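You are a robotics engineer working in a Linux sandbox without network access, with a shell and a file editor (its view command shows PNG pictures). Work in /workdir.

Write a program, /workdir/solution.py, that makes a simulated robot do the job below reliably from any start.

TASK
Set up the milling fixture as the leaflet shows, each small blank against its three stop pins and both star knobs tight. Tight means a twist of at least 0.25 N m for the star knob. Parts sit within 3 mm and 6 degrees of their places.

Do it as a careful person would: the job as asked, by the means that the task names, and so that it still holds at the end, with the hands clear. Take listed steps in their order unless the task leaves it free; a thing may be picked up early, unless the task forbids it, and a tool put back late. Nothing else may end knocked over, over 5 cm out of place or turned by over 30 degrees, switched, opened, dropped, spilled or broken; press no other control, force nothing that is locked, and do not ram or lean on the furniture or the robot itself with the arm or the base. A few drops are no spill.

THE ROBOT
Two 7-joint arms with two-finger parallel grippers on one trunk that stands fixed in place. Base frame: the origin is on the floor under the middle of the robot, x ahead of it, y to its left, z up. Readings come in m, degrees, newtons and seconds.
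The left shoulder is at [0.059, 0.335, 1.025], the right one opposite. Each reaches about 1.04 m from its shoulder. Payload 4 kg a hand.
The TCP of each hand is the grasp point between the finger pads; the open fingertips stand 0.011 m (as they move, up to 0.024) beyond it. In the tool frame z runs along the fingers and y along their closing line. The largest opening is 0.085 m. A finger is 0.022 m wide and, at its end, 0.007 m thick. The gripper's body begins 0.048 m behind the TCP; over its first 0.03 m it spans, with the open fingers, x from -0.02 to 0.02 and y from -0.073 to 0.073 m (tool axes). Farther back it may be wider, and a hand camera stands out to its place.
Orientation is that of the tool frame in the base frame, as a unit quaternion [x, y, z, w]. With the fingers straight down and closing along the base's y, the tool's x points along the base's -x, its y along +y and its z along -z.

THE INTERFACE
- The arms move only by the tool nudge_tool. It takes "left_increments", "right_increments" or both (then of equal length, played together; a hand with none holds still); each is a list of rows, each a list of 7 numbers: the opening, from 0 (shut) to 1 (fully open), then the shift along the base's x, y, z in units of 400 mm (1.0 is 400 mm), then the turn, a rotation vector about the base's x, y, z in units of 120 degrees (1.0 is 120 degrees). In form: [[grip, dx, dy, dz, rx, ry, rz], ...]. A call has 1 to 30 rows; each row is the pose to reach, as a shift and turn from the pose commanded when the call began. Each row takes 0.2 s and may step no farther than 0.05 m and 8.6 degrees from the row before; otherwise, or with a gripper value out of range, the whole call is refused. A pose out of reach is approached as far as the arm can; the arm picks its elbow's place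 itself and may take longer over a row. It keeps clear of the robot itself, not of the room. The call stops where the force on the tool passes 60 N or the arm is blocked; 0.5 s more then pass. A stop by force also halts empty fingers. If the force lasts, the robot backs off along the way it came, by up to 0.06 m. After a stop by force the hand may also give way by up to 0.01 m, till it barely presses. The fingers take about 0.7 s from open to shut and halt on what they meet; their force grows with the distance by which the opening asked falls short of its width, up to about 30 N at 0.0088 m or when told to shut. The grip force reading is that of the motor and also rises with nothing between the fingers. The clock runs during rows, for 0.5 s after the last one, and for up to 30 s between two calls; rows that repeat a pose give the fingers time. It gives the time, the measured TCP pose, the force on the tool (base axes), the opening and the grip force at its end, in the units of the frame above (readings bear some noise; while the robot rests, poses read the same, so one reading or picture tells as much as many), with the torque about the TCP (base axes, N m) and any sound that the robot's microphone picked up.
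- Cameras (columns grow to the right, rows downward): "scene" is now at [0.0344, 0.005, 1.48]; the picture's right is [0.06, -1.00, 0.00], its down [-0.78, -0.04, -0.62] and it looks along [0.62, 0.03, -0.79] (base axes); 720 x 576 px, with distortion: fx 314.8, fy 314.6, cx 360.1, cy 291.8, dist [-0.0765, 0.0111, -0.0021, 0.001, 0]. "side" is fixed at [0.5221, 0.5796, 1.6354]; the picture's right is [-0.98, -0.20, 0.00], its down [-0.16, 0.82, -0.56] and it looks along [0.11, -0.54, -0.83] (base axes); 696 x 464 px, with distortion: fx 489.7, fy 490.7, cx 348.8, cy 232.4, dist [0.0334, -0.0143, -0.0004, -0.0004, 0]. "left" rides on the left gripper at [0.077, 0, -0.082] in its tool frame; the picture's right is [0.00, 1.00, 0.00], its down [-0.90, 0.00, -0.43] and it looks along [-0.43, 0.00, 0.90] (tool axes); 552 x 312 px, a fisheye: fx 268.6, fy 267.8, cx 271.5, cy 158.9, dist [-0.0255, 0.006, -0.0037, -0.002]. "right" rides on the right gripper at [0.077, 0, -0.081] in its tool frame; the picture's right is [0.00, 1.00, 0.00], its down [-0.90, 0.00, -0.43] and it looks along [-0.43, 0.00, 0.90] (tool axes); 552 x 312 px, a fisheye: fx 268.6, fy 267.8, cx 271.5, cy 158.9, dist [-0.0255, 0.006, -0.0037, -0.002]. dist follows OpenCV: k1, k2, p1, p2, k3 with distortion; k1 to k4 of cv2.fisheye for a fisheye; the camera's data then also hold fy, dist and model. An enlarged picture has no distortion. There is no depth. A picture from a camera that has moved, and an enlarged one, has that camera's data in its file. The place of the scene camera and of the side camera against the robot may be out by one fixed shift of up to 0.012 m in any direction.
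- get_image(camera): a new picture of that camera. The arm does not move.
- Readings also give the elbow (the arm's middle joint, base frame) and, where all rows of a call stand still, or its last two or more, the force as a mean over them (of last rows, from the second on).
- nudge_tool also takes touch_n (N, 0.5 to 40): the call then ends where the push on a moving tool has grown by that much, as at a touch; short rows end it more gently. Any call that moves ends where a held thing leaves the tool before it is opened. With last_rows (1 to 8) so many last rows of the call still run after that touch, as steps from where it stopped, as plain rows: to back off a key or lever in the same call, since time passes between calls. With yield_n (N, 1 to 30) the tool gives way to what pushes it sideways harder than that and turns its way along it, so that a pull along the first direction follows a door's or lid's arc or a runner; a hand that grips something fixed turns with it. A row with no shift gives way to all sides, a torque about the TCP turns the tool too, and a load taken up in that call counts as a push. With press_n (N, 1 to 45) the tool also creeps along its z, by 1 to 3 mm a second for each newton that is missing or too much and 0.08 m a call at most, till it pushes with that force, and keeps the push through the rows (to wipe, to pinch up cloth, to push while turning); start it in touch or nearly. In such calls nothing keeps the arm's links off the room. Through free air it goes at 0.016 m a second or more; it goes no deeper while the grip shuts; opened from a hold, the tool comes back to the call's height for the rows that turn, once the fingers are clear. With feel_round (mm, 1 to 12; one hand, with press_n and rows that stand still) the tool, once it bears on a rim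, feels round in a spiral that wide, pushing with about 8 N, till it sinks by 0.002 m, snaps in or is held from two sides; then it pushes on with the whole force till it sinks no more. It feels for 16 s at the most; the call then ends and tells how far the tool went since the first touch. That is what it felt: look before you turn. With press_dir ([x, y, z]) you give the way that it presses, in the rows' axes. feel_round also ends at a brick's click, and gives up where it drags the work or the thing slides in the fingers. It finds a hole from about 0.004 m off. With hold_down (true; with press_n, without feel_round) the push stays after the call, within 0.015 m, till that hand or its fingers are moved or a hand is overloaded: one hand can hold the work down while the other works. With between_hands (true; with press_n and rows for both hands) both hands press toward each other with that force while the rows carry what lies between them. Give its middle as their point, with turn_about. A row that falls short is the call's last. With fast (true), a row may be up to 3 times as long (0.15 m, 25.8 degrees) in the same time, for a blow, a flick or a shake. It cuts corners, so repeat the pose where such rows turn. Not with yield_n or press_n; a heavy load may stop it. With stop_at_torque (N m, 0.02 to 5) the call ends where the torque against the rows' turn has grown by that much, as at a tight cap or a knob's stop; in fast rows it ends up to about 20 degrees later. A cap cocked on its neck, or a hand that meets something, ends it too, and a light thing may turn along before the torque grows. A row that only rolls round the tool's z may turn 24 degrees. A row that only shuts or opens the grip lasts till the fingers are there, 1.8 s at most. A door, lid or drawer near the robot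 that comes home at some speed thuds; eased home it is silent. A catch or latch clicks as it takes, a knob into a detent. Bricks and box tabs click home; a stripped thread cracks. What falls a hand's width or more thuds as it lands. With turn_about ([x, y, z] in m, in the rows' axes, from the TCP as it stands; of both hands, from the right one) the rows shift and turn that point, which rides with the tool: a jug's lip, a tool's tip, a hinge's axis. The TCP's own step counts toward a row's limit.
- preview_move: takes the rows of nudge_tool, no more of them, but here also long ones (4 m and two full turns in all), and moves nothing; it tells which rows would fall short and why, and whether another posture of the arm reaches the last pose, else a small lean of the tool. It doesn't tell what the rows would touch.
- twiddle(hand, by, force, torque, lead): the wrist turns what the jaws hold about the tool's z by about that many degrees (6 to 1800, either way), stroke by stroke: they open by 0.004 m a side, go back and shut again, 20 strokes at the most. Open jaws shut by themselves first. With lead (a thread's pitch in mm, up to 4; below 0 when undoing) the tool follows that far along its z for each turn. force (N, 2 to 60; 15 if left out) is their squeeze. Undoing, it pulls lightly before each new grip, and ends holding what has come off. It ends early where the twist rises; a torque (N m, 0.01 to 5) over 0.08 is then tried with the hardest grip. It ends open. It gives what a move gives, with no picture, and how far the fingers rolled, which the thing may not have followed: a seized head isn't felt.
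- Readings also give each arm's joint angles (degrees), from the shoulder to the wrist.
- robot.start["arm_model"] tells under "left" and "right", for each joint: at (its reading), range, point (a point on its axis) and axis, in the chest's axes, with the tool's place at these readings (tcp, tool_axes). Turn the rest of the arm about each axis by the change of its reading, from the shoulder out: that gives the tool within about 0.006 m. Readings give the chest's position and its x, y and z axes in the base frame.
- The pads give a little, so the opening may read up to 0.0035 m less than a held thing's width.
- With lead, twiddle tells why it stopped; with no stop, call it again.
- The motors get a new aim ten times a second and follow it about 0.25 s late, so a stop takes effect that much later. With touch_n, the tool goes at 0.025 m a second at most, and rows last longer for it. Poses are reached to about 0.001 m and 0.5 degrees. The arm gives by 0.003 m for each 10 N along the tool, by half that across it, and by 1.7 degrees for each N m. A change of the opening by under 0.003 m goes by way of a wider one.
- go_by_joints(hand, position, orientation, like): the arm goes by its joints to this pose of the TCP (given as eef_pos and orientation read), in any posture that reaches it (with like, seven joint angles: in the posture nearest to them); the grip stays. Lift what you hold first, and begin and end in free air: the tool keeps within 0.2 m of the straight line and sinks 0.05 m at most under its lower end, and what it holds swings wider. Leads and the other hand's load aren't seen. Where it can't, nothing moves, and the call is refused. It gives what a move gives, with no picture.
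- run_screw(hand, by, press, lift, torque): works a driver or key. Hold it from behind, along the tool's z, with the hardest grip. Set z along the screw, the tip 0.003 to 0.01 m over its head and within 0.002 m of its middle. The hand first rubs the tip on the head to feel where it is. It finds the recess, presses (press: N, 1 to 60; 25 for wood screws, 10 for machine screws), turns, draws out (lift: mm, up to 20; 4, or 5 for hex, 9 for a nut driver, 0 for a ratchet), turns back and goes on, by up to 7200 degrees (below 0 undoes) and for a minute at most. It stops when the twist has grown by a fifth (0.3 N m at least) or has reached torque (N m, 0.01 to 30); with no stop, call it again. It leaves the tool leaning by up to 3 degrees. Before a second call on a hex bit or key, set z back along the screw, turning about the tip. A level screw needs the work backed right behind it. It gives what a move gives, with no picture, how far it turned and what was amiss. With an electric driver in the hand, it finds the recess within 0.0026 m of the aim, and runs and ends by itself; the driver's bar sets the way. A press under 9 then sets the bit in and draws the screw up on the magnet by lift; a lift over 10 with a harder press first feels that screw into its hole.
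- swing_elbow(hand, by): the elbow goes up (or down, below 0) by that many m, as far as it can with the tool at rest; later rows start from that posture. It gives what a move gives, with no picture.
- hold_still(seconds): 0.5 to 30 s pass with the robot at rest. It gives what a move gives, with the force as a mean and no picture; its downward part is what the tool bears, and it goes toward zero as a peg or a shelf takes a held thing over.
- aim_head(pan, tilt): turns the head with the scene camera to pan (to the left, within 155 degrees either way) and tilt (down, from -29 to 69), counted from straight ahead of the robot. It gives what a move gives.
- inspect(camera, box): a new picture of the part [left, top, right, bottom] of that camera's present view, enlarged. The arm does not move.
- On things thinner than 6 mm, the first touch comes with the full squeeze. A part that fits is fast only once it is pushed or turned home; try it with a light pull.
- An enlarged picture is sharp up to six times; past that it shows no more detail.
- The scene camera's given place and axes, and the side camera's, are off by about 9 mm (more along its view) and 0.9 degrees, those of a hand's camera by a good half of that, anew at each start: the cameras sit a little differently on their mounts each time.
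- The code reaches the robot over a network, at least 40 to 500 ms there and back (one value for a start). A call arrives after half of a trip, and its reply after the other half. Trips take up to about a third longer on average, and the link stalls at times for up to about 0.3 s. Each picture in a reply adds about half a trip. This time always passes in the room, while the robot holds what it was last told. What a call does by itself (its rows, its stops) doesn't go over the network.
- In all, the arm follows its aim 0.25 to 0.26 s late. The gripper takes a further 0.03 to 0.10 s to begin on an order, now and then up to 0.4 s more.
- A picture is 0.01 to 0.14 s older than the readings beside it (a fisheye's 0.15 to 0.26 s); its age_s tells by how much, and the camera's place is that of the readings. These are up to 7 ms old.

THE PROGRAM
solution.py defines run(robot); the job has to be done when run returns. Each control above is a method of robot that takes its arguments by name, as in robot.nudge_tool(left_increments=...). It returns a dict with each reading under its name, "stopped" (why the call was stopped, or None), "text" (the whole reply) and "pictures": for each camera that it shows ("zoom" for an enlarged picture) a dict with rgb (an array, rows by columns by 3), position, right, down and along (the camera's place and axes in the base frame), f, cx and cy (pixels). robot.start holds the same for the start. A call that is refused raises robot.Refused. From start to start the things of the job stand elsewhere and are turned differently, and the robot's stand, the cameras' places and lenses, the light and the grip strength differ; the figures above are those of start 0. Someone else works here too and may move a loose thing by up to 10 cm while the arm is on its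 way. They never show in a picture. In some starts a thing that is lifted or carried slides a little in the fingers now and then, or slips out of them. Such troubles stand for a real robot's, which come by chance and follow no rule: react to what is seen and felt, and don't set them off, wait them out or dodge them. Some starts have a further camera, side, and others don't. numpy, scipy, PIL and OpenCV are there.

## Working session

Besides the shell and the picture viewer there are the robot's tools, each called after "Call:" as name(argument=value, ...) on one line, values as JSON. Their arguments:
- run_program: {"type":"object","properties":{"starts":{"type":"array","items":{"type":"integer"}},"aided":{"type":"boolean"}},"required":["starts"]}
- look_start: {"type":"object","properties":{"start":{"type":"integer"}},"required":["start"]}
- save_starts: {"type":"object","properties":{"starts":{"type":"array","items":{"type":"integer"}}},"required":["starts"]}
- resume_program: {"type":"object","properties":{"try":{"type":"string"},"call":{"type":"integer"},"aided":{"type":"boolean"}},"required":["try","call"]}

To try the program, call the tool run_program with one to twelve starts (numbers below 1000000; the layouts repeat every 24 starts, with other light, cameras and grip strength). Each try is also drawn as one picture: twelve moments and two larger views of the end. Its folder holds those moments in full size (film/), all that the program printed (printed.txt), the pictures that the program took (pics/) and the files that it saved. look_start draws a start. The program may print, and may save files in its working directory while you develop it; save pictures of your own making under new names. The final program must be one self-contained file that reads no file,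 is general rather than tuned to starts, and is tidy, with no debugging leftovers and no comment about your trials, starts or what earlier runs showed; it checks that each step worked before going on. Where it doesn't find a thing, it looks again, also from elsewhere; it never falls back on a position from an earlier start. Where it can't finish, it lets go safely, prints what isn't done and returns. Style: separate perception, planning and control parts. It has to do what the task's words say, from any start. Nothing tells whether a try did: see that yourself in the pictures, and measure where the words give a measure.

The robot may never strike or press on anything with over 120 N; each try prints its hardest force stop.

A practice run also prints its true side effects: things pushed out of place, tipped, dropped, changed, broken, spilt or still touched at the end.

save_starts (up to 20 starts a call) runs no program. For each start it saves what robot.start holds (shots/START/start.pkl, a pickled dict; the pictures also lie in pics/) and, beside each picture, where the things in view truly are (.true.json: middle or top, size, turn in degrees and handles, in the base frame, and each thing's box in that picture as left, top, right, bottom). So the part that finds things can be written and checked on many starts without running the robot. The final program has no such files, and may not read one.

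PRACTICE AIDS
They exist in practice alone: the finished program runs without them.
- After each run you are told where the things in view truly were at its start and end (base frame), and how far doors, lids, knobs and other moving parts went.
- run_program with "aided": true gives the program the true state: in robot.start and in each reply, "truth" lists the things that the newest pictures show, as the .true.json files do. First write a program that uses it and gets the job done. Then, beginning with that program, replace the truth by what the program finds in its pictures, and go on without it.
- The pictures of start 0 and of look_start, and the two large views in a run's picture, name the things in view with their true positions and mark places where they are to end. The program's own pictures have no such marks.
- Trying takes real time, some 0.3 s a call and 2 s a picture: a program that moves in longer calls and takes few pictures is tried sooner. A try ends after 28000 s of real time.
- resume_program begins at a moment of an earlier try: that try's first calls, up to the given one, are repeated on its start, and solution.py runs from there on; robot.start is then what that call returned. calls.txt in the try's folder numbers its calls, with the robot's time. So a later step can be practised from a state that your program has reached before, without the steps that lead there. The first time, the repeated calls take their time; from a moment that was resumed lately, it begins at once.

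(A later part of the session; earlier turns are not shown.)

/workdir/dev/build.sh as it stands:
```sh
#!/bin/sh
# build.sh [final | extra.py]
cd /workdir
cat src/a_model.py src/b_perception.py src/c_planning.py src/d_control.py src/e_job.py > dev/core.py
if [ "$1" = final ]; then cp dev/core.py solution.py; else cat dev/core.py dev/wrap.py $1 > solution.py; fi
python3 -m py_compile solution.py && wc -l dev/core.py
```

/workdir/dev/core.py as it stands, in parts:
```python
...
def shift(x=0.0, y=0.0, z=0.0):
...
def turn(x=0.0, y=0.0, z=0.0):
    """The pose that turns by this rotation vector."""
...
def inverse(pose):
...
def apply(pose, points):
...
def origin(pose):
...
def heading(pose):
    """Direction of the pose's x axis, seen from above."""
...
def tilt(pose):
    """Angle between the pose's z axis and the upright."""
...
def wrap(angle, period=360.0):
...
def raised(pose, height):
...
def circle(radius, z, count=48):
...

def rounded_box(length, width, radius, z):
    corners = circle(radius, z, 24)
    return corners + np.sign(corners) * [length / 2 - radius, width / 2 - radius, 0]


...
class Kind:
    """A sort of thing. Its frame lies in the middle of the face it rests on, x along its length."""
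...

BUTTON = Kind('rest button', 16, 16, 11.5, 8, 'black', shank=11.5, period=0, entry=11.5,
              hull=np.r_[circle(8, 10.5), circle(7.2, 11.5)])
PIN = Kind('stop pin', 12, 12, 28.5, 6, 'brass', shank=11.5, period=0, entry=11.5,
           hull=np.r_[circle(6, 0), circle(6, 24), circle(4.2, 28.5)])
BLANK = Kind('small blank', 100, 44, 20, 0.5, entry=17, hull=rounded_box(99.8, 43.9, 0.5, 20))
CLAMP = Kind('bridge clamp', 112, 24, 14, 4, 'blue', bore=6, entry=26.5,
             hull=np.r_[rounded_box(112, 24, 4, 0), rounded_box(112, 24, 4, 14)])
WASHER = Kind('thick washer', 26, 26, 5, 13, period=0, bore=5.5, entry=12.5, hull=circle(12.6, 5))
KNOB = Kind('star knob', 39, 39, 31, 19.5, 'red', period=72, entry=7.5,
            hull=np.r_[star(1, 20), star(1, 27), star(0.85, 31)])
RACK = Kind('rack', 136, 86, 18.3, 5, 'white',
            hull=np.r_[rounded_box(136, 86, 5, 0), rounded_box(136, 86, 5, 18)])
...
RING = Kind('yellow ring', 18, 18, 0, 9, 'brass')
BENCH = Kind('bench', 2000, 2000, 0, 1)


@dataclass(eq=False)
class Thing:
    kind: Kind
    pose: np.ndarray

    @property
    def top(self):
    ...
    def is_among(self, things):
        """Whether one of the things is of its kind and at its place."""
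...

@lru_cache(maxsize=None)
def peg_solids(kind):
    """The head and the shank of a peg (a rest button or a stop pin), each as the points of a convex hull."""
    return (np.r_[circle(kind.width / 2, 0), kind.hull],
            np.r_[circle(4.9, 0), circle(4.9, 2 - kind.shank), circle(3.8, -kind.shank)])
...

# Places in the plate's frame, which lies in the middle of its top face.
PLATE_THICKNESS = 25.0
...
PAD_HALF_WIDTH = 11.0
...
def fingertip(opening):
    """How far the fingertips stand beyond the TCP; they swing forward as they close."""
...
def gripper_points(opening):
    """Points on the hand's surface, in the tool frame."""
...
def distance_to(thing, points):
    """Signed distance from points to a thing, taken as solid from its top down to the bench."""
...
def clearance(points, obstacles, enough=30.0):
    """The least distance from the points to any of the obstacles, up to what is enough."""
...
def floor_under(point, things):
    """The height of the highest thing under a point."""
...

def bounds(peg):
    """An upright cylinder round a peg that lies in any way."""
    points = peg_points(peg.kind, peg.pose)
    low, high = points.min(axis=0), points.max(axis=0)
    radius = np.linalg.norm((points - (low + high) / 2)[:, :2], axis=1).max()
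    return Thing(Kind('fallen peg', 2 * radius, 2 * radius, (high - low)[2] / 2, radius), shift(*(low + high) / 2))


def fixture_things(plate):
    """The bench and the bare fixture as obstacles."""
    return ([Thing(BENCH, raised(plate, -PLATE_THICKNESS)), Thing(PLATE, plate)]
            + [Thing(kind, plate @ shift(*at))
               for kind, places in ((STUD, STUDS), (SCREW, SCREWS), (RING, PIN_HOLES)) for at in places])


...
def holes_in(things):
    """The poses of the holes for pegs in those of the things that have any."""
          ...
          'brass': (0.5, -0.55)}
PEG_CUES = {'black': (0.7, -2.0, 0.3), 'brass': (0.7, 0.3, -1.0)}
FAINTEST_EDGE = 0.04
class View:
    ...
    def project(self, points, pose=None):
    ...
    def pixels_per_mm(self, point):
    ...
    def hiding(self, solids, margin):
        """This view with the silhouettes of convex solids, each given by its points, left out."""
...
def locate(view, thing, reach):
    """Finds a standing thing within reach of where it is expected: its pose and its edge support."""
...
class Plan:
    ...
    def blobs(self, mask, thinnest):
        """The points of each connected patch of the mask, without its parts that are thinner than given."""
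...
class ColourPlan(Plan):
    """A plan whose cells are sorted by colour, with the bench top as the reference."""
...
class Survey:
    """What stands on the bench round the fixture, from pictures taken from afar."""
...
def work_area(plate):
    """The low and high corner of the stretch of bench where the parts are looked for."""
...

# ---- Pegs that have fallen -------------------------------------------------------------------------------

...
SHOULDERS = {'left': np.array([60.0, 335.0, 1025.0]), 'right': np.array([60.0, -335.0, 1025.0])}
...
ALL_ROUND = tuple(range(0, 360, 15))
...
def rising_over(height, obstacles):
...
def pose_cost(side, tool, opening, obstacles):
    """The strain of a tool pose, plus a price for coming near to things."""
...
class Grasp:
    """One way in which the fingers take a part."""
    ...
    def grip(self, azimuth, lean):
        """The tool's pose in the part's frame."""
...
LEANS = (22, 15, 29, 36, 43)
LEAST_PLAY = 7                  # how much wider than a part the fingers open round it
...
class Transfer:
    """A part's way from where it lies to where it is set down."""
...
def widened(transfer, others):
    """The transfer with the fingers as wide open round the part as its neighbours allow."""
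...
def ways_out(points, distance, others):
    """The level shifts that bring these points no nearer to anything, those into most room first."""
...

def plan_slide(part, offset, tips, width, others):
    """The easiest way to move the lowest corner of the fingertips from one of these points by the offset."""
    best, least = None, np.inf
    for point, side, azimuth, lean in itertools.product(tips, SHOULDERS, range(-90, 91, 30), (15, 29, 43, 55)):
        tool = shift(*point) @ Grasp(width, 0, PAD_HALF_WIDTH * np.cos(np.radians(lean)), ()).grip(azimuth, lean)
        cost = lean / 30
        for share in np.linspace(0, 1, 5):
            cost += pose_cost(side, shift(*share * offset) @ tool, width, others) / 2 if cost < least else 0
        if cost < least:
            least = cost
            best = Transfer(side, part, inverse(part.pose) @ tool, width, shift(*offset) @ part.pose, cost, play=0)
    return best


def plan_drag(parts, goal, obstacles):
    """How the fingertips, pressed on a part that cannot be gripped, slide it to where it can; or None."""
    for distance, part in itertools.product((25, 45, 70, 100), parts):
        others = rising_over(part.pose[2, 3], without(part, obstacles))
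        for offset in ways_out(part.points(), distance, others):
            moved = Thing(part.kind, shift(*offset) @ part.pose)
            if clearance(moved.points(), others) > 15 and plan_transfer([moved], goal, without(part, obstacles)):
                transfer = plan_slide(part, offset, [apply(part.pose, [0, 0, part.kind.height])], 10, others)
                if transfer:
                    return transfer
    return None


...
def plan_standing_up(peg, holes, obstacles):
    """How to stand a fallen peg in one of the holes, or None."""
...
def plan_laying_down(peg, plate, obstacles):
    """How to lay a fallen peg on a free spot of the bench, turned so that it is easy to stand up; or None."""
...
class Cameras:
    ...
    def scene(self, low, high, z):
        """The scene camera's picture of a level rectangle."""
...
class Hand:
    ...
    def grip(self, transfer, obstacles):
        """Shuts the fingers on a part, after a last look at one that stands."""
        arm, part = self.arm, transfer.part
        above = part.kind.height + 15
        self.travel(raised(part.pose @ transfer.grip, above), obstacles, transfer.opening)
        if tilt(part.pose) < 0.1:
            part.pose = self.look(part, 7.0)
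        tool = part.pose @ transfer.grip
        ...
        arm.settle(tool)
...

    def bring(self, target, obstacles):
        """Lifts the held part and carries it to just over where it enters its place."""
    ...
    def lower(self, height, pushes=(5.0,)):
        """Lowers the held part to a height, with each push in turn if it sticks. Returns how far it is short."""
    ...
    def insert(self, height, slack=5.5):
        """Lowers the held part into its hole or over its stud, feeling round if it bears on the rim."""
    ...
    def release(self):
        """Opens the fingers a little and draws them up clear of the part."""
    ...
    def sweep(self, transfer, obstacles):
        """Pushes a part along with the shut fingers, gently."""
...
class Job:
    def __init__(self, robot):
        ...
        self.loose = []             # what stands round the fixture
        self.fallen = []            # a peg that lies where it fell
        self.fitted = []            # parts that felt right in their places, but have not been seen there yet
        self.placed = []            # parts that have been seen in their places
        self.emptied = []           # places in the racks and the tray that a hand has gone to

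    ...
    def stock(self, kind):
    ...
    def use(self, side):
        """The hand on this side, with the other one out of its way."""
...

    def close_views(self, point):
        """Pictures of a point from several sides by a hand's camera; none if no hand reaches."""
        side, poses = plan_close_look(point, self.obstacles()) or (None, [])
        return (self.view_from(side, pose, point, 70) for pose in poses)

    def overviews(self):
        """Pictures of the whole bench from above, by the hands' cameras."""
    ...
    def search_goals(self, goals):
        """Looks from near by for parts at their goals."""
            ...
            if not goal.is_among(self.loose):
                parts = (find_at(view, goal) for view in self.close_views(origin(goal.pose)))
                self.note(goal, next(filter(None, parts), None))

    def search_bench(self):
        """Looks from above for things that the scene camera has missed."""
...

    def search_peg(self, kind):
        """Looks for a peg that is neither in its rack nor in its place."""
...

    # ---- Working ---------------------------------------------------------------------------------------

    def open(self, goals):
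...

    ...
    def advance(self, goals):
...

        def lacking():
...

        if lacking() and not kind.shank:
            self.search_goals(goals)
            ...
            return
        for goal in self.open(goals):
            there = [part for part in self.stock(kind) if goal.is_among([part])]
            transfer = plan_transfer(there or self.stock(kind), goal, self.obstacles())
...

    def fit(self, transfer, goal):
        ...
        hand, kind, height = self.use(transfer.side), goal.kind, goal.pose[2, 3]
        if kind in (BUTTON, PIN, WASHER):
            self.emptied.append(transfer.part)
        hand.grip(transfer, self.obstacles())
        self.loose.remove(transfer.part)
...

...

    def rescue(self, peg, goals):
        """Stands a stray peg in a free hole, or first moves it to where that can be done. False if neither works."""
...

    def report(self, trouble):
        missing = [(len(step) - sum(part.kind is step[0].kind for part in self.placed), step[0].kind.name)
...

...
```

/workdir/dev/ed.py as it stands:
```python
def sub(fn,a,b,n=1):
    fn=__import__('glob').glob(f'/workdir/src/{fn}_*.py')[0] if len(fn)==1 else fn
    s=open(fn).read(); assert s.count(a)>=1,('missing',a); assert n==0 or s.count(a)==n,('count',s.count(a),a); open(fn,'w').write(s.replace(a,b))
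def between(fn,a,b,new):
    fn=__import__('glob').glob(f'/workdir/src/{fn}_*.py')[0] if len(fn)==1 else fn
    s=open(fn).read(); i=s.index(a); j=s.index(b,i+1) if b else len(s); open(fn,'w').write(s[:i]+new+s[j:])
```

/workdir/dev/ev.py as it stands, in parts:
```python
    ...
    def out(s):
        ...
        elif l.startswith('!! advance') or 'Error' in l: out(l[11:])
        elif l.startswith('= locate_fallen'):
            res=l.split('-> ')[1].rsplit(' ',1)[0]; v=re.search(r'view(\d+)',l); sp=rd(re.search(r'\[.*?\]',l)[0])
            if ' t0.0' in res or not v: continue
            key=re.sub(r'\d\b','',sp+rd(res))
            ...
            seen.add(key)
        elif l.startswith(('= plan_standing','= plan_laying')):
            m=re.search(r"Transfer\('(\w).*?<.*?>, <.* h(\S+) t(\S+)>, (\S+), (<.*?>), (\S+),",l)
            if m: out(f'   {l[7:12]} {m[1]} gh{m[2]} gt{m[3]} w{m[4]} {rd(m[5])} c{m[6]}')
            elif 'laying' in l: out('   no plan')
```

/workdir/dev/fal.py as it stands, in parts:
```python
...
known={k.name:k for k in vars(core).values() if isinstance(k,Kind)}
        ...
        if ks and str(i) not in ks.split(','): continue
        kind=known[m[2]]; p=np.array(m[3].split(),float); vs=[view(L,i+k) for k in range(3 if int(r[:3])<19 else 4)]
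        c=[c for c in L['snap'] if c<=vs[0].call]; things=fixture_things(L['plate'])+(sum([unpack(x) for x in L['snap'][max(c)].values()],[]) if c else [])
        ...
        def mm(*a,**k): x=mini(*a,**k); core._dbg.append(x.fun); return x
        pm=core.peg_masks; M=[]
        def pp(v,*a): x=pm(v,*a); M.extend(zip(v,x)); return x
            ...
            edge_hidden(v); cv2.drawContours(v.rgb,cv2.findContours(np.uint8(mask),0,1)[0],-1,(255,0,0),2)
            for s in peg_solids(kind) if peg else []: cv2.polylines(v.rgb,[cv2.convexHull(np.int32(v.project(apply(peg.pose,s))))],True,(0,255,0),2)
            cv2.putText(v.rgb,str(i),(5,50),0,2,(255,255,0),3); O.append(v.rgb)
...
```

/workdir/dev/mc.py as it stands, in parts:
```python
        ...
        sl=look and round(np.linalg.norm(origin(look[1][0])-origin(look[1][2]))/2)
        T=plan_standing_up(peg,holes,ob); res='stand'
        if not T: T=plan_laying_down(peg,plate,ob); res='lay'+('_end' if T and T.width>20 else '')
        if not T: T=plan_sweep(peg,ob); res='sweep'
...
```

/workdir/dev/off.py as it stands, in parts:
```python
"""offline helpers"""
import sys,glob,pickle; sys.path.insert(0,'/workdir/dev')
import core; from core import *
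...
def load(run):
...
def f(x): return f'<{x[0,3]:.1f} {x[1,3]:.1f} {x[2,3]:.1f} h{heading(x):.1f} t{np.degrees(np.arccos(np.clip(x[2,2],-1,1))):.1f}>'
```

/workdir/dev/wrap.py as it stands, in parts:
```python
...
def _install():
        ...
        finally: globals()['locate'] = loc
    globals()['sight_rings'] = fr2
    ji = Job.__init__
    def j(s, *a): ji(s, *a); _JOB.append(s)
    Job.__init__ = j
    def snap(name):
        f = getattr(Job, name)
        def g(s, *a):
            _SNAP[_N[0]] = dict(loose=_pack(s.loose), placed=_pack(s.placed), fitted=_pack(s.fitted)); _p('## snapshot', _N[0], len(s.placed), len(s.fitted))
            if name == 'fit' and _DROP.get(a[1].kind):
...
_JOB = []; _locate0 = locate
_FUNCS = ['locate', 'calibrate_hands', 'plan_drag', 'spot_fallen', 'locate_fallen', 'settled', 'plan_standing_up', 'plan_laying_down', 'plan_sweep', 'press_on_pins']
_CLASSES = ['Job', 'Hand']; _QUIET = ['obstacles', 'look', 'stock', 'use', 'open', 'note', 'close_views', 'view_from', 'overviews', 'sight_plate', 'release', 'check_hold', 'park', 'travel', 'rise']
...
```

View /tmp/m0.png

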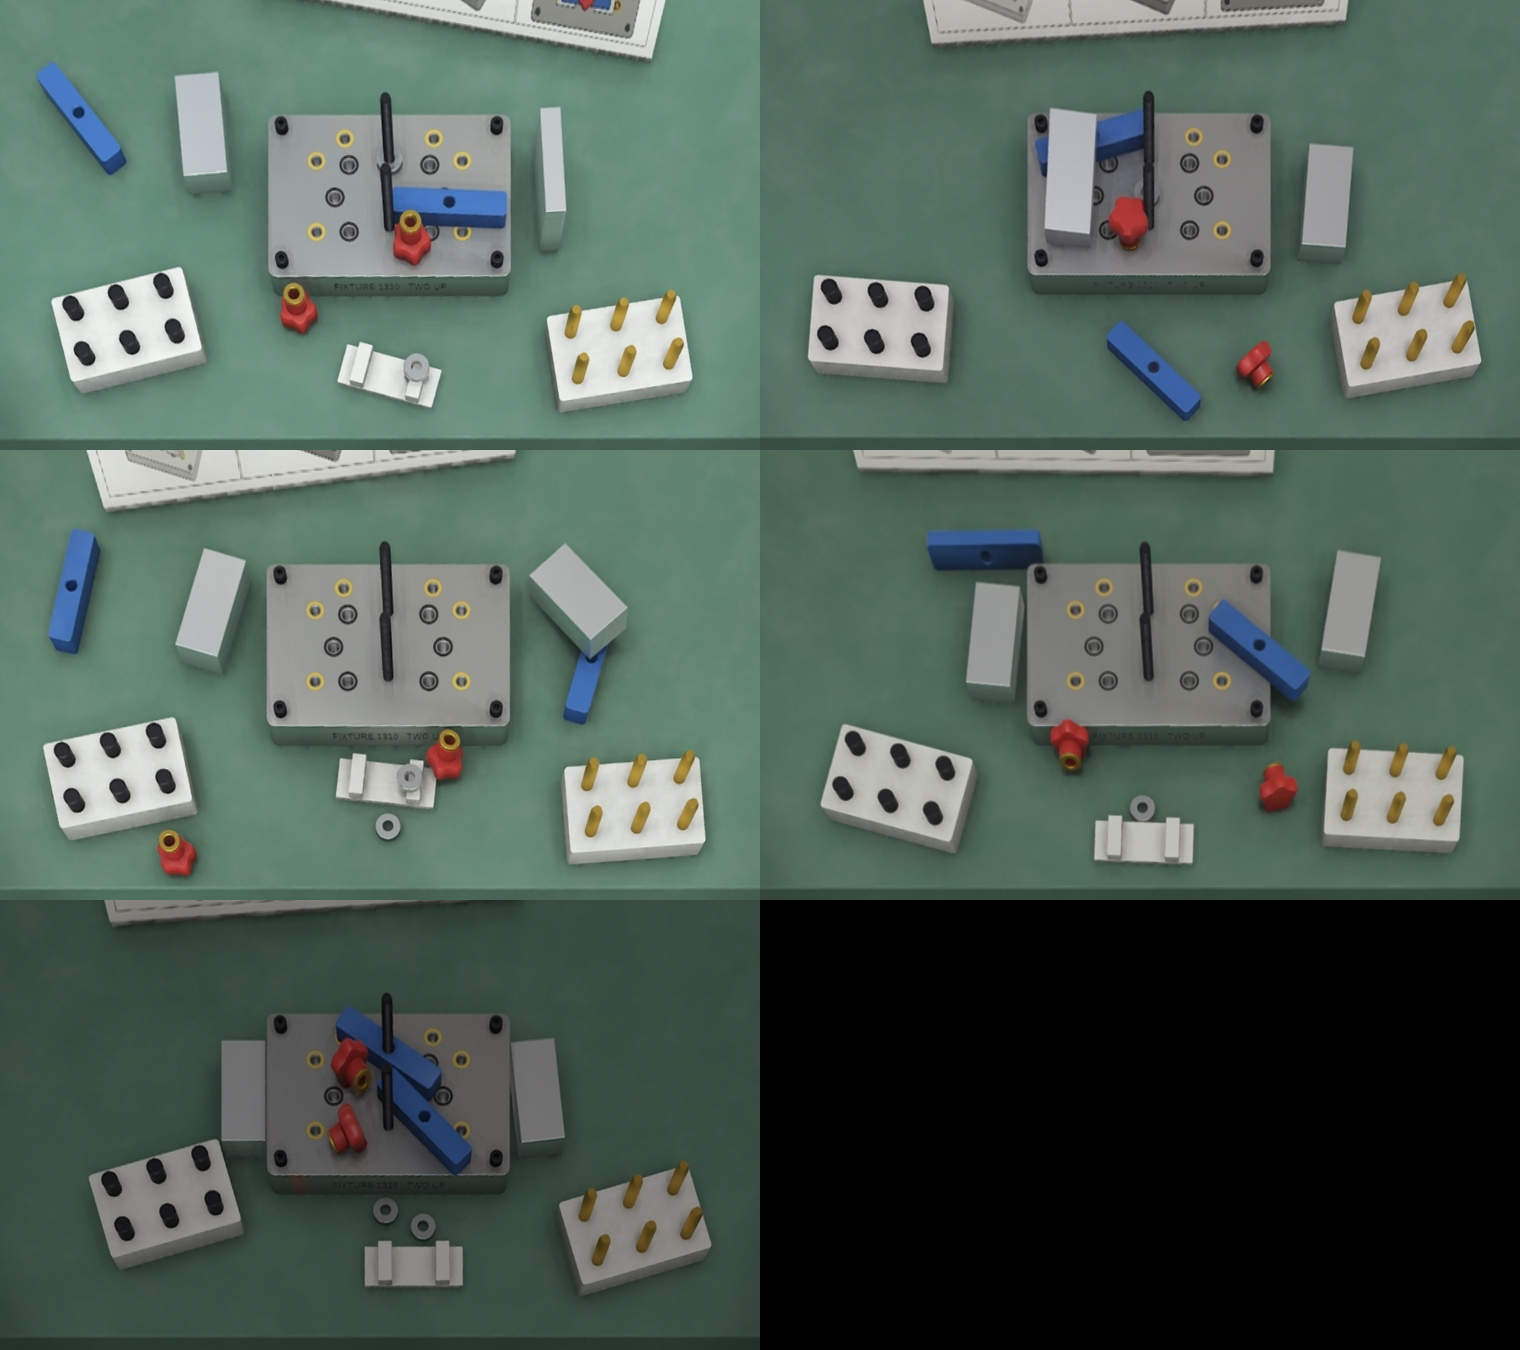

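```bash
cd /workdir/dev; cp -r ../src /tmp/src_020; cat > /tmp/e3.py <<'EOF'
import sys; sys.path.insert(0,'/workdir/dev')
from ed import *
sub('a','''

BUTTON = Kind(''','''    solids: tuple = ()          # its head and its shank, each as the points of a convex hull
    lying: tuple = (90, 115)    # the tilts from which it comes to lie on its side when let go


PEG_SHANK = turned((4.9, 0), (4.9, -9.5), (3.8, -11.5))
BUTTON = Kind(''')
sub('a','''hull=np.r_[circle(8, 10.5), circle(7.2, 11.5)])''','''hull=turned((8, 10.5), (7.2, 11.5)), solids=(turned((8, 0), (8, 10.5), (7.2, 11.5)), PEG_SHANK))
PIN_HEAD = turned((6, 0), (6, 24), (4.2, 28.5))''')
sub('a','''hull=np.r_[circle(6, 0), circle(6, 24), circle(4.2, 28.5)])''','hull=PIN_HEAD, solids=(PIN_HEAD, PEG_SHANK))')
sub('a','''def rounded_box(''','''def turned(*profile):
    """Points on a round body, from pairs of radius and height."""
    return np.concatenate([circle(radius, z) for radius, z in profile])


def rounded_box(''')
sub('a','''BENCH = Kind('bench', 2000, 2000, 0, 1)
''','''BENCH = Kind('bench', 2000, 2000, 0, 1)

# A part that has fallen is handled like a peg (a rest button or a stop pin): as a head and a shank along z.
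AS_FALLEN = {BUTTON: BUTTON, PIN: PIN,
             KNOB: Kind(KNOB.name, 36, 36, 11, 18, 'red', shank=20, period=0, lying=(75, 92),
                        solids=(turned((18, 0), (18, 7), (15.3, 11)), turned((10, 0), (10, -20)))),
             CLAMP: Kind(CLAMP.name, 14, 24, 112, 1, 'blue', lying=(90, 90),
                         solids=(apply(shift(7, 0, 56) @ turn(y=-90), CLAMP.hull),))}
''')
between('a','''

@lru_cache(maxsize=None)
def peg_solids''',"# Places in the plate's frame",'''
    def surface(self):
        """Points on its head and its shank."""
        return apply(self.pose, np.concatenate(self.kind.solids))


''')
between('a','def bounds(peg)','def fixture_things','''def bounds(part):
    """An upright box round a part that lies in any way."""
    frame = turn(z=heading(part.pose @ turn(z=90)))
    points = apply(inverse(frame), part.surface())
    low, high = points.min(axis=0), points.max(axis=0)
    kind = Kind('fallen part', *(high - low) / [1, 1, 2], min(part.kind.corner, *(high - low)[:2] / 2))
    return Thing(kind, frame @ shift(*(low + high) / 2))


''')
sub('b',"PEG_CUES = {'black': (0.7, -2.0, 0.3), 'brass': (0.7, 0.3, -1.0)}","""# The same for telling a whole part from all that may lie round it.
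MASK_CUES = {'black': (0.7, -2.0, 0.3), 'brass': (0.7, 0.3, -1.0), 'red': (0.8, -0.2, -0.6), 'blue': (-1.0, 0.0, 1.0)}""")
between('b','# ---- Pegs that have fallen',None,'''# ---- Parts that have fallen ------------------------------------------------------------------------------

def unexplained(view, kind, things, margin):
    """The view without the known things that could be taken for this kind of part."""
    return view.hiding([thing.points() for thing in things
                        if thing.kind.colour in (kind.colour, 'red') or (thing.kind is CLAMP and kind is BUTTON)], margin)


def spot_fallen(view, kind, plate, things):
    """Rough places of the patches of a part's colour that no known thing explains, the likeliest first."""
    radius, area = kind.length / 2, 1.1 * kind.width * (kind.height + kind.shank)
    plan = ColourPlan([unexplained(view, kind, things, 2)], *work_area(plate),
                      plate[2, 3] - PLATE_THICKNESS + radius, 1.0)
    floors = [thing for thing in things if thing.kind.length > 50]
    camera, spots = origin(view.pose), []
    for blob in sorted(plan.blobs(plan.masks[kind.colour], 5), key=lambda blob: abs(np.log(len(blob) / area))):
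        ray = camera + np.linspace(0.7, 1, 400)[:, None] * (blob.mean(axis=0) - camera)
        gaps = np.array([distance_to(floor, ray - [0, 0, radius + 0.5]) for floor in floors])
        met = np.argmax(gaps.min(axis=0) < 0)
        if 0.11 < len(blob) / area < 3.3 and floors[gaps[:, met].argmin()].kind.name != 'backdrop':
            spots.append(ray[met])
    return spots


def colour_masks(views, kind, point):
    """For each view, the pixels of the part that lies near a point."""
    cues, scales = [], [view.pixels_per_mm(point) for view in views]
    for view, scale in zip(views, scales):
        cue = cv2.GaussianBlur(view.log_rgb, (0, 0), 1.5) @ np.float32(MASK_CUES[kind.colour])
        away = np.linalg.norm(np.indices(cue.shape)[::-1].transpose(1, 2, 0) - view.project(point), axis=-1)
        near = (away / scale < np.hypot(kind.height + kind.shank, kind.width) / 2 + 13) & (view.hidden == 0)
        cues.append(np.where(near, cue, -np.inf))
    peaks = [np.sort(cue, axis=None)[-int(0.15 * (kind.width * scale) ** 2):][0] for cue, scale in zip(cues, scales)]
    masks = []
    for cue, peak, scale in zip(cues, peaks, scales):
        mask = np.uint8(cue > max(peak, np.median(peaks)) - 0.6)
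        for operation, size in ((cv2.MORPH_CLOSE, 1.5), (cv2.MORPH_OPEN, 3.5), (cv2.MORPH_CLOSE, 4.0)):
            disc = cv2.getStructuringElement(cv2.MORPH_ELLIPSE, (int(size * scale) | 1,) * 2)
            mask = cv2.morphologyEx(mask, operation, disc)
        contours = cv2.findContours(mask, cv2.RETR_EXTERNAL, cv2.CHAIN_APPROX_SIMPLE)[0]
        areas = list(map(cv2.contourArea, contours))
        large = [contour for contour, area in zip(contours, areas) if area > 0.3 * max(areas)]
        masks.append(cv2.drawContours(np.zeros_like(mask), large, -1, 1, cv2.FILLED) > 0)
    return masks


def locate_fallen(views, kind, point, things):
    """A part that lies in any way near a point, from close views, and the share of its area that misfits."""
    views = [unexplained(view, kind, things, 4) for view in views]
    masks = colour_masks(views, kind, point)
    centres = [(view, np.argwhere(mask).mean(axis=0)[::-1]) for view, mask in zip(views, masks) if mask.any()]
    if len(centres) < 2:
        return None, np.inf
    point = least_squares(lambda trial: np.ravel([view.project(trial) - seen for view, seen in centres]), point).x
    level, near = point[2] + kind.length / 2, [thing for thing in things if distance_to(thing, point) < 45]
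    views = [view.hiding([thing.points().clip([-np.inf, -np.inf, level]) for thing in things if thing.top > level], 2)
             for view in views]
    rim = max((hole[2, 3] for hole in holes_in(things) if np.linalg.norm(hole[:2, 3] - point[:2]) < 8), default=0)

    def pose_of(values):
        return (shift(*point + values[:3]) @ turn(z=5 * values[3]) @ turn(y=5 * values[4])
                @ shift(z=0.37 * kind.shank - kind.height / 2))

    def misfit(values):
        head, *shank = (apply(pose_of(values), solid) for solid in kind.solids)
        wrong = 0.0
        for view, mask in zip(views, masks):
            drawn = np.zeros(mask.shape, np.uint8)
            for solid in [head] + [points.clip([-np.inf, -np.inf, rim]) for points in shank]:
                cv2.fillConvexPoly(drawn, cv2.convexHull(np.int32(8 * view.project(solid))), 1, shift=3)
            wrong += np.count_nonzero((drawn != mask) & (view.hidden == 0))
        return wrong / sum(map(np.count_nonzero, masks)) + 0.04 * max(0.0, -0.5 - clearance(head, near, 0.0))

    def refined(start):
        return minimize(misfit, start, method='Nelder-Mead',
                        options={'initial_simplex': start + 2 * np.eye(6, 5), 'xatol': 0.05, 'fatol': 0.001}).x

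    starts = [np.array([0, 0, 0, yaw, pitch]) / 5 for pitch in range(0, 181, 30)
              for yaw in range(0, 360, 20 if pitch % 180 else 360)]
    best = min(map(refined, sorted(starts, key=misfit)[:5] + [starts[0], starts[-1]]), key=misfit)
    best = min(best, refined(best + np.array([0, 0, 0, 0, 180]) / 5), key=misfit)
    return settled(Thing(kind, pose_of(best)), things), misfit(best)


def settled(part, things):
    """The part exactly upright, level or upside down and on its floor, if it was measured nearly so."""
    axis, middle = part.pose[:3, 2], [0, 0, part.kind.height / 2]
    angle = tilt(part.pose)
    if abs(wrap(angle, 90)) < min(10, 300 / part.kind.height):
        angle -= wrap(angle, 90)
    yaw = np.degrees(np.arctan2(axis[1], axis[0]))
    pose = shift(*apply(part.pose, middle)) @ turn(z=yaw) @ turn(y=angle) @ inverse(shift(*middle))
    gap = Thing(part.kind, pose).surface()[:, 2].min() - floor_under(apply(pose, middle), things)
    return Thing(part.kind, raised(pose, -gap) if abs(gap) < 2.5 else pose)


def find_flat(view, kind, low, high, things):
    """A part that lies flat on anything within a rectangle and is not among the things, or None."""
    view = view.hiding([thing.points() for thing in things if thing.kind is kind], 2)
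    best, most = None, 0.6
    for x, y in itertools.product(np.arange(low[0], high[0], 16), np.arange(low[1], high[1], 16)):
        pose, support = locate(view, Thing(kind, shift(x, y, floor_under([x, y], things))), 10.0)
        if support > most and abs(floor_under(origin(pose), things) - pose[2, 3]) < 1:
            best, most = Thing(kind, pose), support
    return best


''')
between('c','# ---- Pegs that have fallen',None,'''# ---- Parts that have fallen ------------------------------------------------------------------------------
# The pose of a fallen part keeps its y axis level. The hand takes it leaning back and sets it down
# leaning forward, or the other way round, which stands it up.

LEANS_AT_FALLEN = (20, 5, 40, -15, -30, 60)
HIGHEST_RELEASE = 6.5           # a peg that is let go this high over its place is in its hole and drops home


def lowest_pad_corner(tool, width):
    return apply(tool, [(x, 0, fingertip(width)) for x in (-PAD_HALF_WIDTH, PAD_HALF_WIDTH)])[:, 2].min()


def floor_of(part, obstacles):
    """The height down to which the fingers go beside a fallen part."""
    middle, head = part.surface().mean(axis=0), apply(part.pose, [0, 0, part.kind.height / 2])
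    return max(floor_under(middle, obstacles), head[2] - max(9, 0.4 * part.kind.length))


def hold_depth(tool, width, contacts):
    """How far the best of the points of contact lies inside the edge of the pads."""
    x, _, z = apply(inverse(tool), contacts).T
    return np.minimum(PAD_HALF_WIDTH - np.abs(x), fingertip(width) - z).max()


def grips_on_fallen(part, obstacles):
    """The ways to take a fallen part, by its sides or by its ends, as transfers that have no target yet."""
    kind, floor = part.kind, floor_of(part, obstacles)
    others = rising_over(floor, obstacles)
    holds = [(kind.width, kind.height / 2 + np.linspace(-1, 1, 7) * min(0.35 * kind.height, 10), (0, 180), 0)]
    if abs(tilt(part.pose) - 90) < 10 and kind in (BUTTON, PIN):
        holds.append((kind.height + kind.shank, [(kind.height - kind.shank) / 2], (90, 270), 3))
    rolls = ALL_ROUND[::2] if abs(part.pose[2, 2]) > 0.99 else [0]
    for roll, (width, stations, azimuths, price) in itertools.product(rolls, holds):
        pose = part.pose @ turn(z=roll)
        contacts = apply(pose, [(0, 0, z) for z in stations])
        frame = shift(*contacts.mean(axis=0)[:2], floor) @ turn(z=heading(pose @ turn(z=90)) - 90)
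        for azimuth, lean, ahead in itertools.product(azimuths, LEANS_AT_FALLEN, (-6, -3, 0.5, 3, 5.5, 8, 12, 16)):
            tool = frame @ Grasp(width, 1, ahead, ()).grip(azimuth, lean)
            depth = hold_depth(tool, width, contacts)
            for side in SHOULDERS if depth > 2.5 else []:
                cost = (pose_cost(side, tool, width + LEAST_PLAY, others) + price + max(0, 5.5 - depth)
                        + abs(lean - 20) / 30 + abs(ahead - 5.5) / 10)
                if np.isfinite(cost):
                    yield Transfer(side, Thing(kind, pose), inverse(pose) @ tool, width, None, cost)


def plan_regrip(part, targets, obstacles):
    """The easiest way to bring a fallen part to one of the targets, given as (price, pose, height of its floor)."""
    best, least = None, np.inf
    for transfer in sorted(grips_on_fallen(part, obstacles), key=lambda transfer: transfer.cost):
        for price, pose, floor in targets:
            tool = pose @ transfer.grip
            lean = np.degrees(np.arctan2(tool[2, 0], -tool[2, 2]))
            if transfer.cost + price > least or abs(tool[2, 1]) > 0.15 or not -32 < lean < 62:
                continue
            lift = max(0.0, floor + 1 - lowest_pad_corner(tool, transfer.width))
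            cost = pose_cost(transfer.side, raised(tool, lift), transfer.opening, rising_over(floor, obstacles))
            cost += transfer.cost + price + 0.3 * lift
            if cost < least and lift < HIGHEST_RELEASE:
                best, least = replace(transfer, target=raised(pose, lift), cost=cost), cost
    return best and widened(best, obstacles)


def plan_setting_down(part, angle, plate, obstacles):
    """How to set a fallen part at this tilt on a free spot of the bench, where it is easy to take; or None."""
    kind, bench = part.kind, plate[2, 3] - PLATE_THICKNESS
    others = rising_over(bench, obstacles)
    points = Thing(kind, turn(y=angle)).surface()
    resting = shift(-points[:, 0].mean(), 0, -points[:, 2].min()) @ turn(y=angle)
    radius = np.ptp(points[:, 0]) / 2
    spots = [np.r_[plate[:2, 3] + [x, y], bench] for x in range(-150, 76, 25) for y in range(-400, 401, 25)]
    rooms = [clearance(spot[None], others, radius + 55) - radius for spot in spots]
    next_lean = min(LEANS_AT_FALLEN) if angle and kind.shank else LEANS[0]
    next_grip = Grasp(kind.width, 1, 0, ()).grip(0, next_lean)
    targets = []
    for side, yaw in itertools.product(SHOULDERS, ALL_ROUND):
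        next_yaw = yaw if next_lean < 0 else wrap(yaw, 180)
        choices = [(pose_cost(side, shift(*spot) @ turn(z=next_yaw) @ next_grip, 50, others) + (55 - room) / 15,
                    shift(*spot) @ turn(z=yaw) @ resting, bench) for spot, room in zip(spots, rooms) if room > 20]
        targets += sorted(choices, key=lambda choice: choice[0])[:12:3]
    return plan_regrip(part, [target for target in targets if target[0] < 6], obstacles)


def plan_rescue(part, holes, plate, obstacles):
    """How to put a fallen part as it should stand, or else on its side so that this can be done next; or None."""
    transfer = None
    if part.kind in (BUTTON, PIN):
        targets = [(0, hole @ turn(z=yaw), hole[2, 3]) for hole in holes for yaw in ALL_ROUND]
        transfer = plan_regrip(part, targets, obstacles)
    elif part.kind.shank:
        transfer = plan_setting_down(part, 0, plate, obstacles)
    return transfer or plan_setting_down(part, np.clip(tilt(part.pose), *part.kind.lying), plate, obstacles)


def plan_sweep(part, obstacles):
    """How the shut fingers push a fallen part out of a corner where it cannot be gripped; or None."""
    floor, box = floor_of(part, obstacles), bounds(part)
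    others = rising_over(floor, obstacles)
    middle = np.r_[box.pose[:2, 3], floor + 2]
    for push in (35, 20, 10):
        for offset in ways_out(part.surface(), push, others):
            ahead, across = offset / push, np.cross(offset / push, [0, 0, 1])
            extent = ((middle - part.surface()) @ ahead).max()
            for gap, aside in itertools.product((7, 14, 24), (0, 7, -7, 13, -13)):
                behind = middle - (extent + gap) * ahead + aside * across
                transfer = plan_slide(part, (push + gap) * ahead, behind, 0, others, [box])
                if transfer:
                    return transfer
    return None


''')
between('c','def plan_slide','def plan_drag','''def plan_slide(part, offset, point, width, others, at_first=()):
    """The easiest way to move the lowest corner of the fingertips from a point by an offset, or None."""
    best, least = None, np.inf
    for side, azimuth, lean in itertools.product(SHOULDERS, range(-90, 91, 30), (15, 29, 43, 55)):
        tool = shift(*point) @ Grasp(width, 0, PAD_HALF_WIDTH * np.cos(np.radians(lean)), ()).grip(azimuth, lean)
        cost = lean / 30
        for share in np.linspace(0, 1, 5):
            cost += pose_cost(side, shift(*share * offset) @ tool, width, others) / 2 if cost < least else 0
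        if cost < least and clearance(apply(tool, gripper_points(width)), at_first) > 0:
            least = cost
            best = Transfer(side, part, inverse(part.pose) @ tool, width, shift(*offset) @ part.pose, cost, play=0)
    return best


''')
sub('c','[apply(part.pose, [0, 0, part.kind.height])], 10','apply(part.pose, [0, 0, part.kind.height]), 10')
sub('d','if tilt(part.pose) < 0.1:','if tilt(part.pose) < 0.1 and part.kind.hull is not None:')
sub('e','# a peg that lies where it fell','# a part that lies where it fell')
sub('e','# places in the racks and the tray that a hand has gone to','# parts that a hand has gone for, at the places where they stood')
between('e','    def search_peg','    # ---- Working','''    def search_fallen(self, kind):
        """Looks for a part that lies in any way, first from afar and then from above."""
        best, least = None, 0.5
        for view in itertools.chain(self.views, self.overviews()):
            for spot in spot_fallen(view, kind, self.plate, self.obstacles())[:2]:
                part, misfit = locate_fallen(list(self.close_views(spot, 60 + kind.height / 2)), kind, spot,
                                             self.obstacles())
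                if misfit < 0.33:
                    return part
                if misfit < least:
                    best, least = part, misfit
        return best

    def search_washer(self):
        """Looks for a washer that has fallen on its way from the tray to the studs."""
        low, high = self.plate[:2, 3] - [220, 140], self.plate[:2, 3] + [110, 140]
        view = self.cameras.scene(low, high, self.plate[2, 3])
        self.loose += filter(None, [find_flat(view, WASHER, low, high, self.obstacles())])

''')
sub('e','def close_views(self, point):','def close_views(self, point, radius):')
sub('e','point, 70) for pose','point, radius) for pose')
sub('e','self.close_views(origin(goal.pose))','self.close_views(origin(goal.pose), 70)')
between('e','        if lacking() and not kind.shank:','        for goal in self.open(goals):\n            there','''        if lacking() and kind is WASHER:
            self.search_washer()
        if lacking() and not kind.shank:
            self.search_goals(goals)
        if lacking() and kind.shank and len(self.stock(RACK)) < 2:
            self.search_bench()
        if lacking() and kind in AS_FALLEN:
            part = self.search_fallen(AS_FALLEN[kind])
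            if part and self.rescue(part, goals):
                return
        if lacking() and not kind.shank and not self.stock(kind):
            self.search_bench()
''')
sub('e','''        if kind in (BUTTON, PIN, WASHER):
            self.emptied.append(transfer.part)
''','''        if kind is not BLANK:
            self.emptied.append(transfer.part)
''')
between('e','    def rescue','    def report','''    def rescue(self, part, goals):
        """Brings a fallen part a step nearer to standing as it should. False if no hand can get at it."""
        obstacles = self.obstacles()
        holes = [hole for hole in holes_in(self.stock(RACK)) + [goal.pose for goal in goals]
                 if part.kind.entry and floor_under(origin(hole), obstacles) < hole[2, 3] + 2]
        if tilt(part.pose) > 1 or all(np.linalg.norm(origin(hole) - origin(part.pose)) > 3.5 for hole in holes):
            self.fallen = [part]
            transfer = plan_rescue(part, holes, self.plate, obstacles)
            if transfer is None:
                transfer = plan_sweep(part, obstacles)
                if transfer:
                    self.use(transfer.side).sweep(transfer, self.obstacles())
                return transfer is not None
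            hand, part = self.use(transfer.side), Thing(part.kind, transfer.target)
            hand.grip(transfer, self.obstacles())
            hand.bring(part.pose, obstacles)
            if holes and tilt(part.pose) < 1:
                hand.insert(part.pose[2, 3], slack=2.5)
            else:
                hand.lower(part.pose[2, 3])
            hand.release()
        self.emptied = []
        self.fitted = [goal for goal in goals if tilt(part.pose) < 1 and goal.is_among([part])]
        return True

''')
EOF
python3 /tmp/e3.py; sed -i "s/'plan_standing_up', 'plan_laying_down'/'plan_rescue', 'find_flat'/" wrap.py
python3 - <<'EOF'
from ed import *
sub('wrap.py',"""    globals()['sight_rings'] = fr2
""","""    globals()['sight_rings'] = fr2
    ff = find_flat
    def ff2(*a):
        loc = globals()['locate']; globals()['locate'] = _locate0
        try: return ff(*a)
        finally: globals()['locate'] = loc
    globals()['find_flat'] = ff2
""")
sub('ev.py',"('= plan_standing','= plan_laying')","('= plan_rescue','= plan_sweep')")
sub('ev.py',"'laying' in l","'sweep' in l")
sub('ev.py',"        elif l.startswith('= locate_fallen'):","        elif l.startswith('= find_flat'): out(l[:20]+l.split('->')[1])\n        elif l.startswith('= locate_fallen'):")
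sub('ev.py',"res=l.split('-> ')[1].rsplit(' ',1)[0];","res=l.split('-> ')[1].rsplit(' ',1)[0].replace(', 0.',' m');")
sub('ev.py',"' t0.0' in res or not v","not v")
sub('fal.py','peg_masks','colour_masks',0); sub('fal.py','peg_solids(kind)','kind.solids'); sub('fal.py','kind=known[m[2]];','kind=AS_FALLEN[known[m[2]]];')
sub('mc.py',"T=plan_standing_up(peg,holes,ob); res='stand'\n        if not T: T=plan_laying_down(peg,plate,ob); res='lay'+('_end' if T and T.width>20 else '')","T=plan_rescue(peg,holes,plate,ob); res=T and ('stand' if tilt(T.target)<1 else 'lay'+('_end' if T.width>20 else ''))")
EOF
./build.sh; cat > /tmp/t.py <<'EOF'
import sys; sys.path.insert(0,'/workdir/dev')
from off import *
import time
for s in (0,1,3,4,8):
    L=load(f'../runs/020_start{s}'); n=len(L['views']); vs=[view(L,n-2),view(L,n-1)]; plate=L['plate']
    th=Survey(vs,plate).things; print(s,[t.kind.name[-5:]+f(t.pose) for t in th if t.kind in (KNOB,CLAMP,BLANK)])
    ob=fixture_things(plate)+[t for t in th if t.kind not in (KNOB,WASHER)]
    print('   ',[[sp for v in vs for sp in spot_fallen(v,AS_FALLEN[k],plate,ob)] for k in (KNOB,CLAMP)])
    t0=time.time(); w=find_flat(vs[0],WASHER,plate[:2,3]-[220,140],plate[:2,3]+[110,140],ob); print('    washer',w and f(w.pose),time.time()-t0)
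EOF
(timeout 550 python3 mc.py 1 25 018_start2 018_start5 015_start4 > /tmp/mc1.txt & python3 /tmp/t.py; wait); grep -v sweep.\( /tmp/mc1.txt; grep -o '[0-9.]*s 1..$' /tmp/mc1.txt | sort -n | tail -2
```

```text
1786 dev/core.py
0 [' knob<611.8 129.9 739.3 h-20.6 t0.0>', 'clamp<820.5 352.2 739.3 h37.8 t0.0>', 'blank<800.6 227.1 739.3 h5.0 t0.0>']
    [[array([659.46,  17.18, 782.51]), array([614.51, 121.13, 757.34]), array([659.17,  17.11, 782.51]), array([612.06, 130.06, 757.34])], [array([707.52, -23.22, 771.36]), array([709.22,  -0.08, 771.36])]]
    washer <562.3 12.9 751.3 h0.0 t0.0> 13.229799270629883
1 [' knob<560.7 -65.0 740.3 h41.7 t0.0>', 'clamp<563.5 35.8 740.3 h46.5 t0.0>', 'blank<728.8 -136.8 740.3 h175.6 t0.0>']
    [[array([682.53,  59.32, 783.78]), array([563.55, -66.26, 758.31]), array([682.52,  59.22, 783.78]), array([560.55, -60.6 , 758.31])], [array([776.27,  68.46, 772.62]), array([776.22,  68.48, 772.62])]]
    washer None 13.162108659744263
3 [' knob<517.5 249.4 740.4 h-3.6 t0.0>', ' knob<613.6 -16.0 740.4 h15.9 t0.0>', 'clamp<795.7 358.7 740.4 h167.4 t0.0>', 'blank<771.3 217.3 740.4 h163.4 t0.0>']
    [[array([614.41, -15.19, 758.4 ]), array([517.01, 249.3 , 758.4 ]), array([614.37, -13.4 , 758.4 ])], [array([ 698.7, -155.4,  747.4])]]
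    washer <560.3 42.0 740.4 h-0.0 t0.0> 13.271898746490479
4 [' knob<632.0 117.9 740.8 h7.5 t0.0>', ' knob<584.7 -87.6 740.8 h-35.5 t0.0>', 'clamp<837.3 205.8 740.8 h90.9 t0.0>', 'blank<769.9 -160.4 740.8 h170.7 t0.0>', 'blank<739.3 195.1 740.8 h174.3 t0.0>']
    [[array([587.44, -87.62, 758.75]), array([638.33, 114.38, 758.75]), array([637.98, 118.86, 758.75])], [array([711.67, -68.43, 772.75])]]
    washer <578.4 47.6 740.8 h-0.0 t0.0> 13.8716721534729
8 ['blank<734.1 185.0 740.0 h-0.0 t0.0>', 'blank<734.5 -107.5 740.0 h6.4 t0.0>']
    [[array([740.81,  77.93, 783.28]), array([673.26,  79.22, 783.28]), array([740.8 ,  78.  , 783.28]), array([673.1 ,  79.17, 783.28])], [array([723.24,  18.75, 772.11]), array([723.97,  19.45, 772.11])]]
    washer <610.9 6.2 740.0 h-0.0 t0.0> 14.401823282241821
018_start2 rest button <632.8 128.4 748.2 h100.9 t90.0> none None 7.9s 114
018_start2 rest button <749.6 17.4 773.2 h-142.2 t90.0> none None 7.0s 114
018_start5 stop pin <710.1 -102.4 746.1 h171.8 t90.0> none None 9.9s 114
[(('look', 114), 75), (('rest button', 'lay'), 32), (('rest button', 'lay_end'), 6), (('rest button', 'none'), 2), (('rest button', 'stand'), 12), (('rest button', 'sweep'), 6), (('stop pin', 'lay'), 4), (('stop pin', 'lay_end'), 2), (('stop pin', 'none'), 1), (('stop pin', 'stand'), 5), (('stop pin', 'sweep'), 5)]
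7.9s 114
9.9s 114
```

```bash
cd /workdir; ls; wc -l src/*; cat build.sh 2>/dev/null || cat dev/build.sh; ls dev runs | head -100
```

```text
__pycache__
dev
pics
runs
shots
solution.py
src
start0
  315 src/a_model.py
  529 src/b_perception.py
  329 src/c_planning.py
  321 src/d_control.py
  292 src/e_job.py
 1786 total
#!/bin/sh
# build.sh [final | extra.py]
cd /workdir
cat src/a_model.py src/b_perception.py src/c_planning.py src/d_control.py src/e_job.py > dev/core.py
if [ "$1" = final ]; then cp dev/core.py solution.py; else cat dev/core.py dev/wrap.py $1 > solution.py; fi
python3 -m py_compile solution.py && wc -l dev/core.py
dev:
base.py
build.sh
cal0.py
core.py
drop1.py
drop2.py
drop3.py
ed.py
ev.py
fal.py
knob.py
mc.py
meas.py
mont.py
off.py
p.sh
pegstat.py
plan_test.py
resume.py
show.py
slide.py
surv.py
tr.sh
wrap.py

runs:
002_start0
003_start0
004_start0
005_start0
006_start0
007_start0
008_start10
008_start11
008_start2
008_start4
008_start7
008_start8
009_start4
010_start4
011_start0
011_start1
011_start3
011_start5
011_start8
011_start9
012_start1
013_start1
014_start1
015_start0
015_start10
015_start11
015_start27
015_start28
015_start3
015_start4
015_start7
016_start2
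017_start4
018_start2
018_start5
018_start6
018_start9
019_start11
019_start2
019_start5
019_start6
019_start7
019_start9
020_start0
020_start1
020_start3
020_start4
020_start8
```

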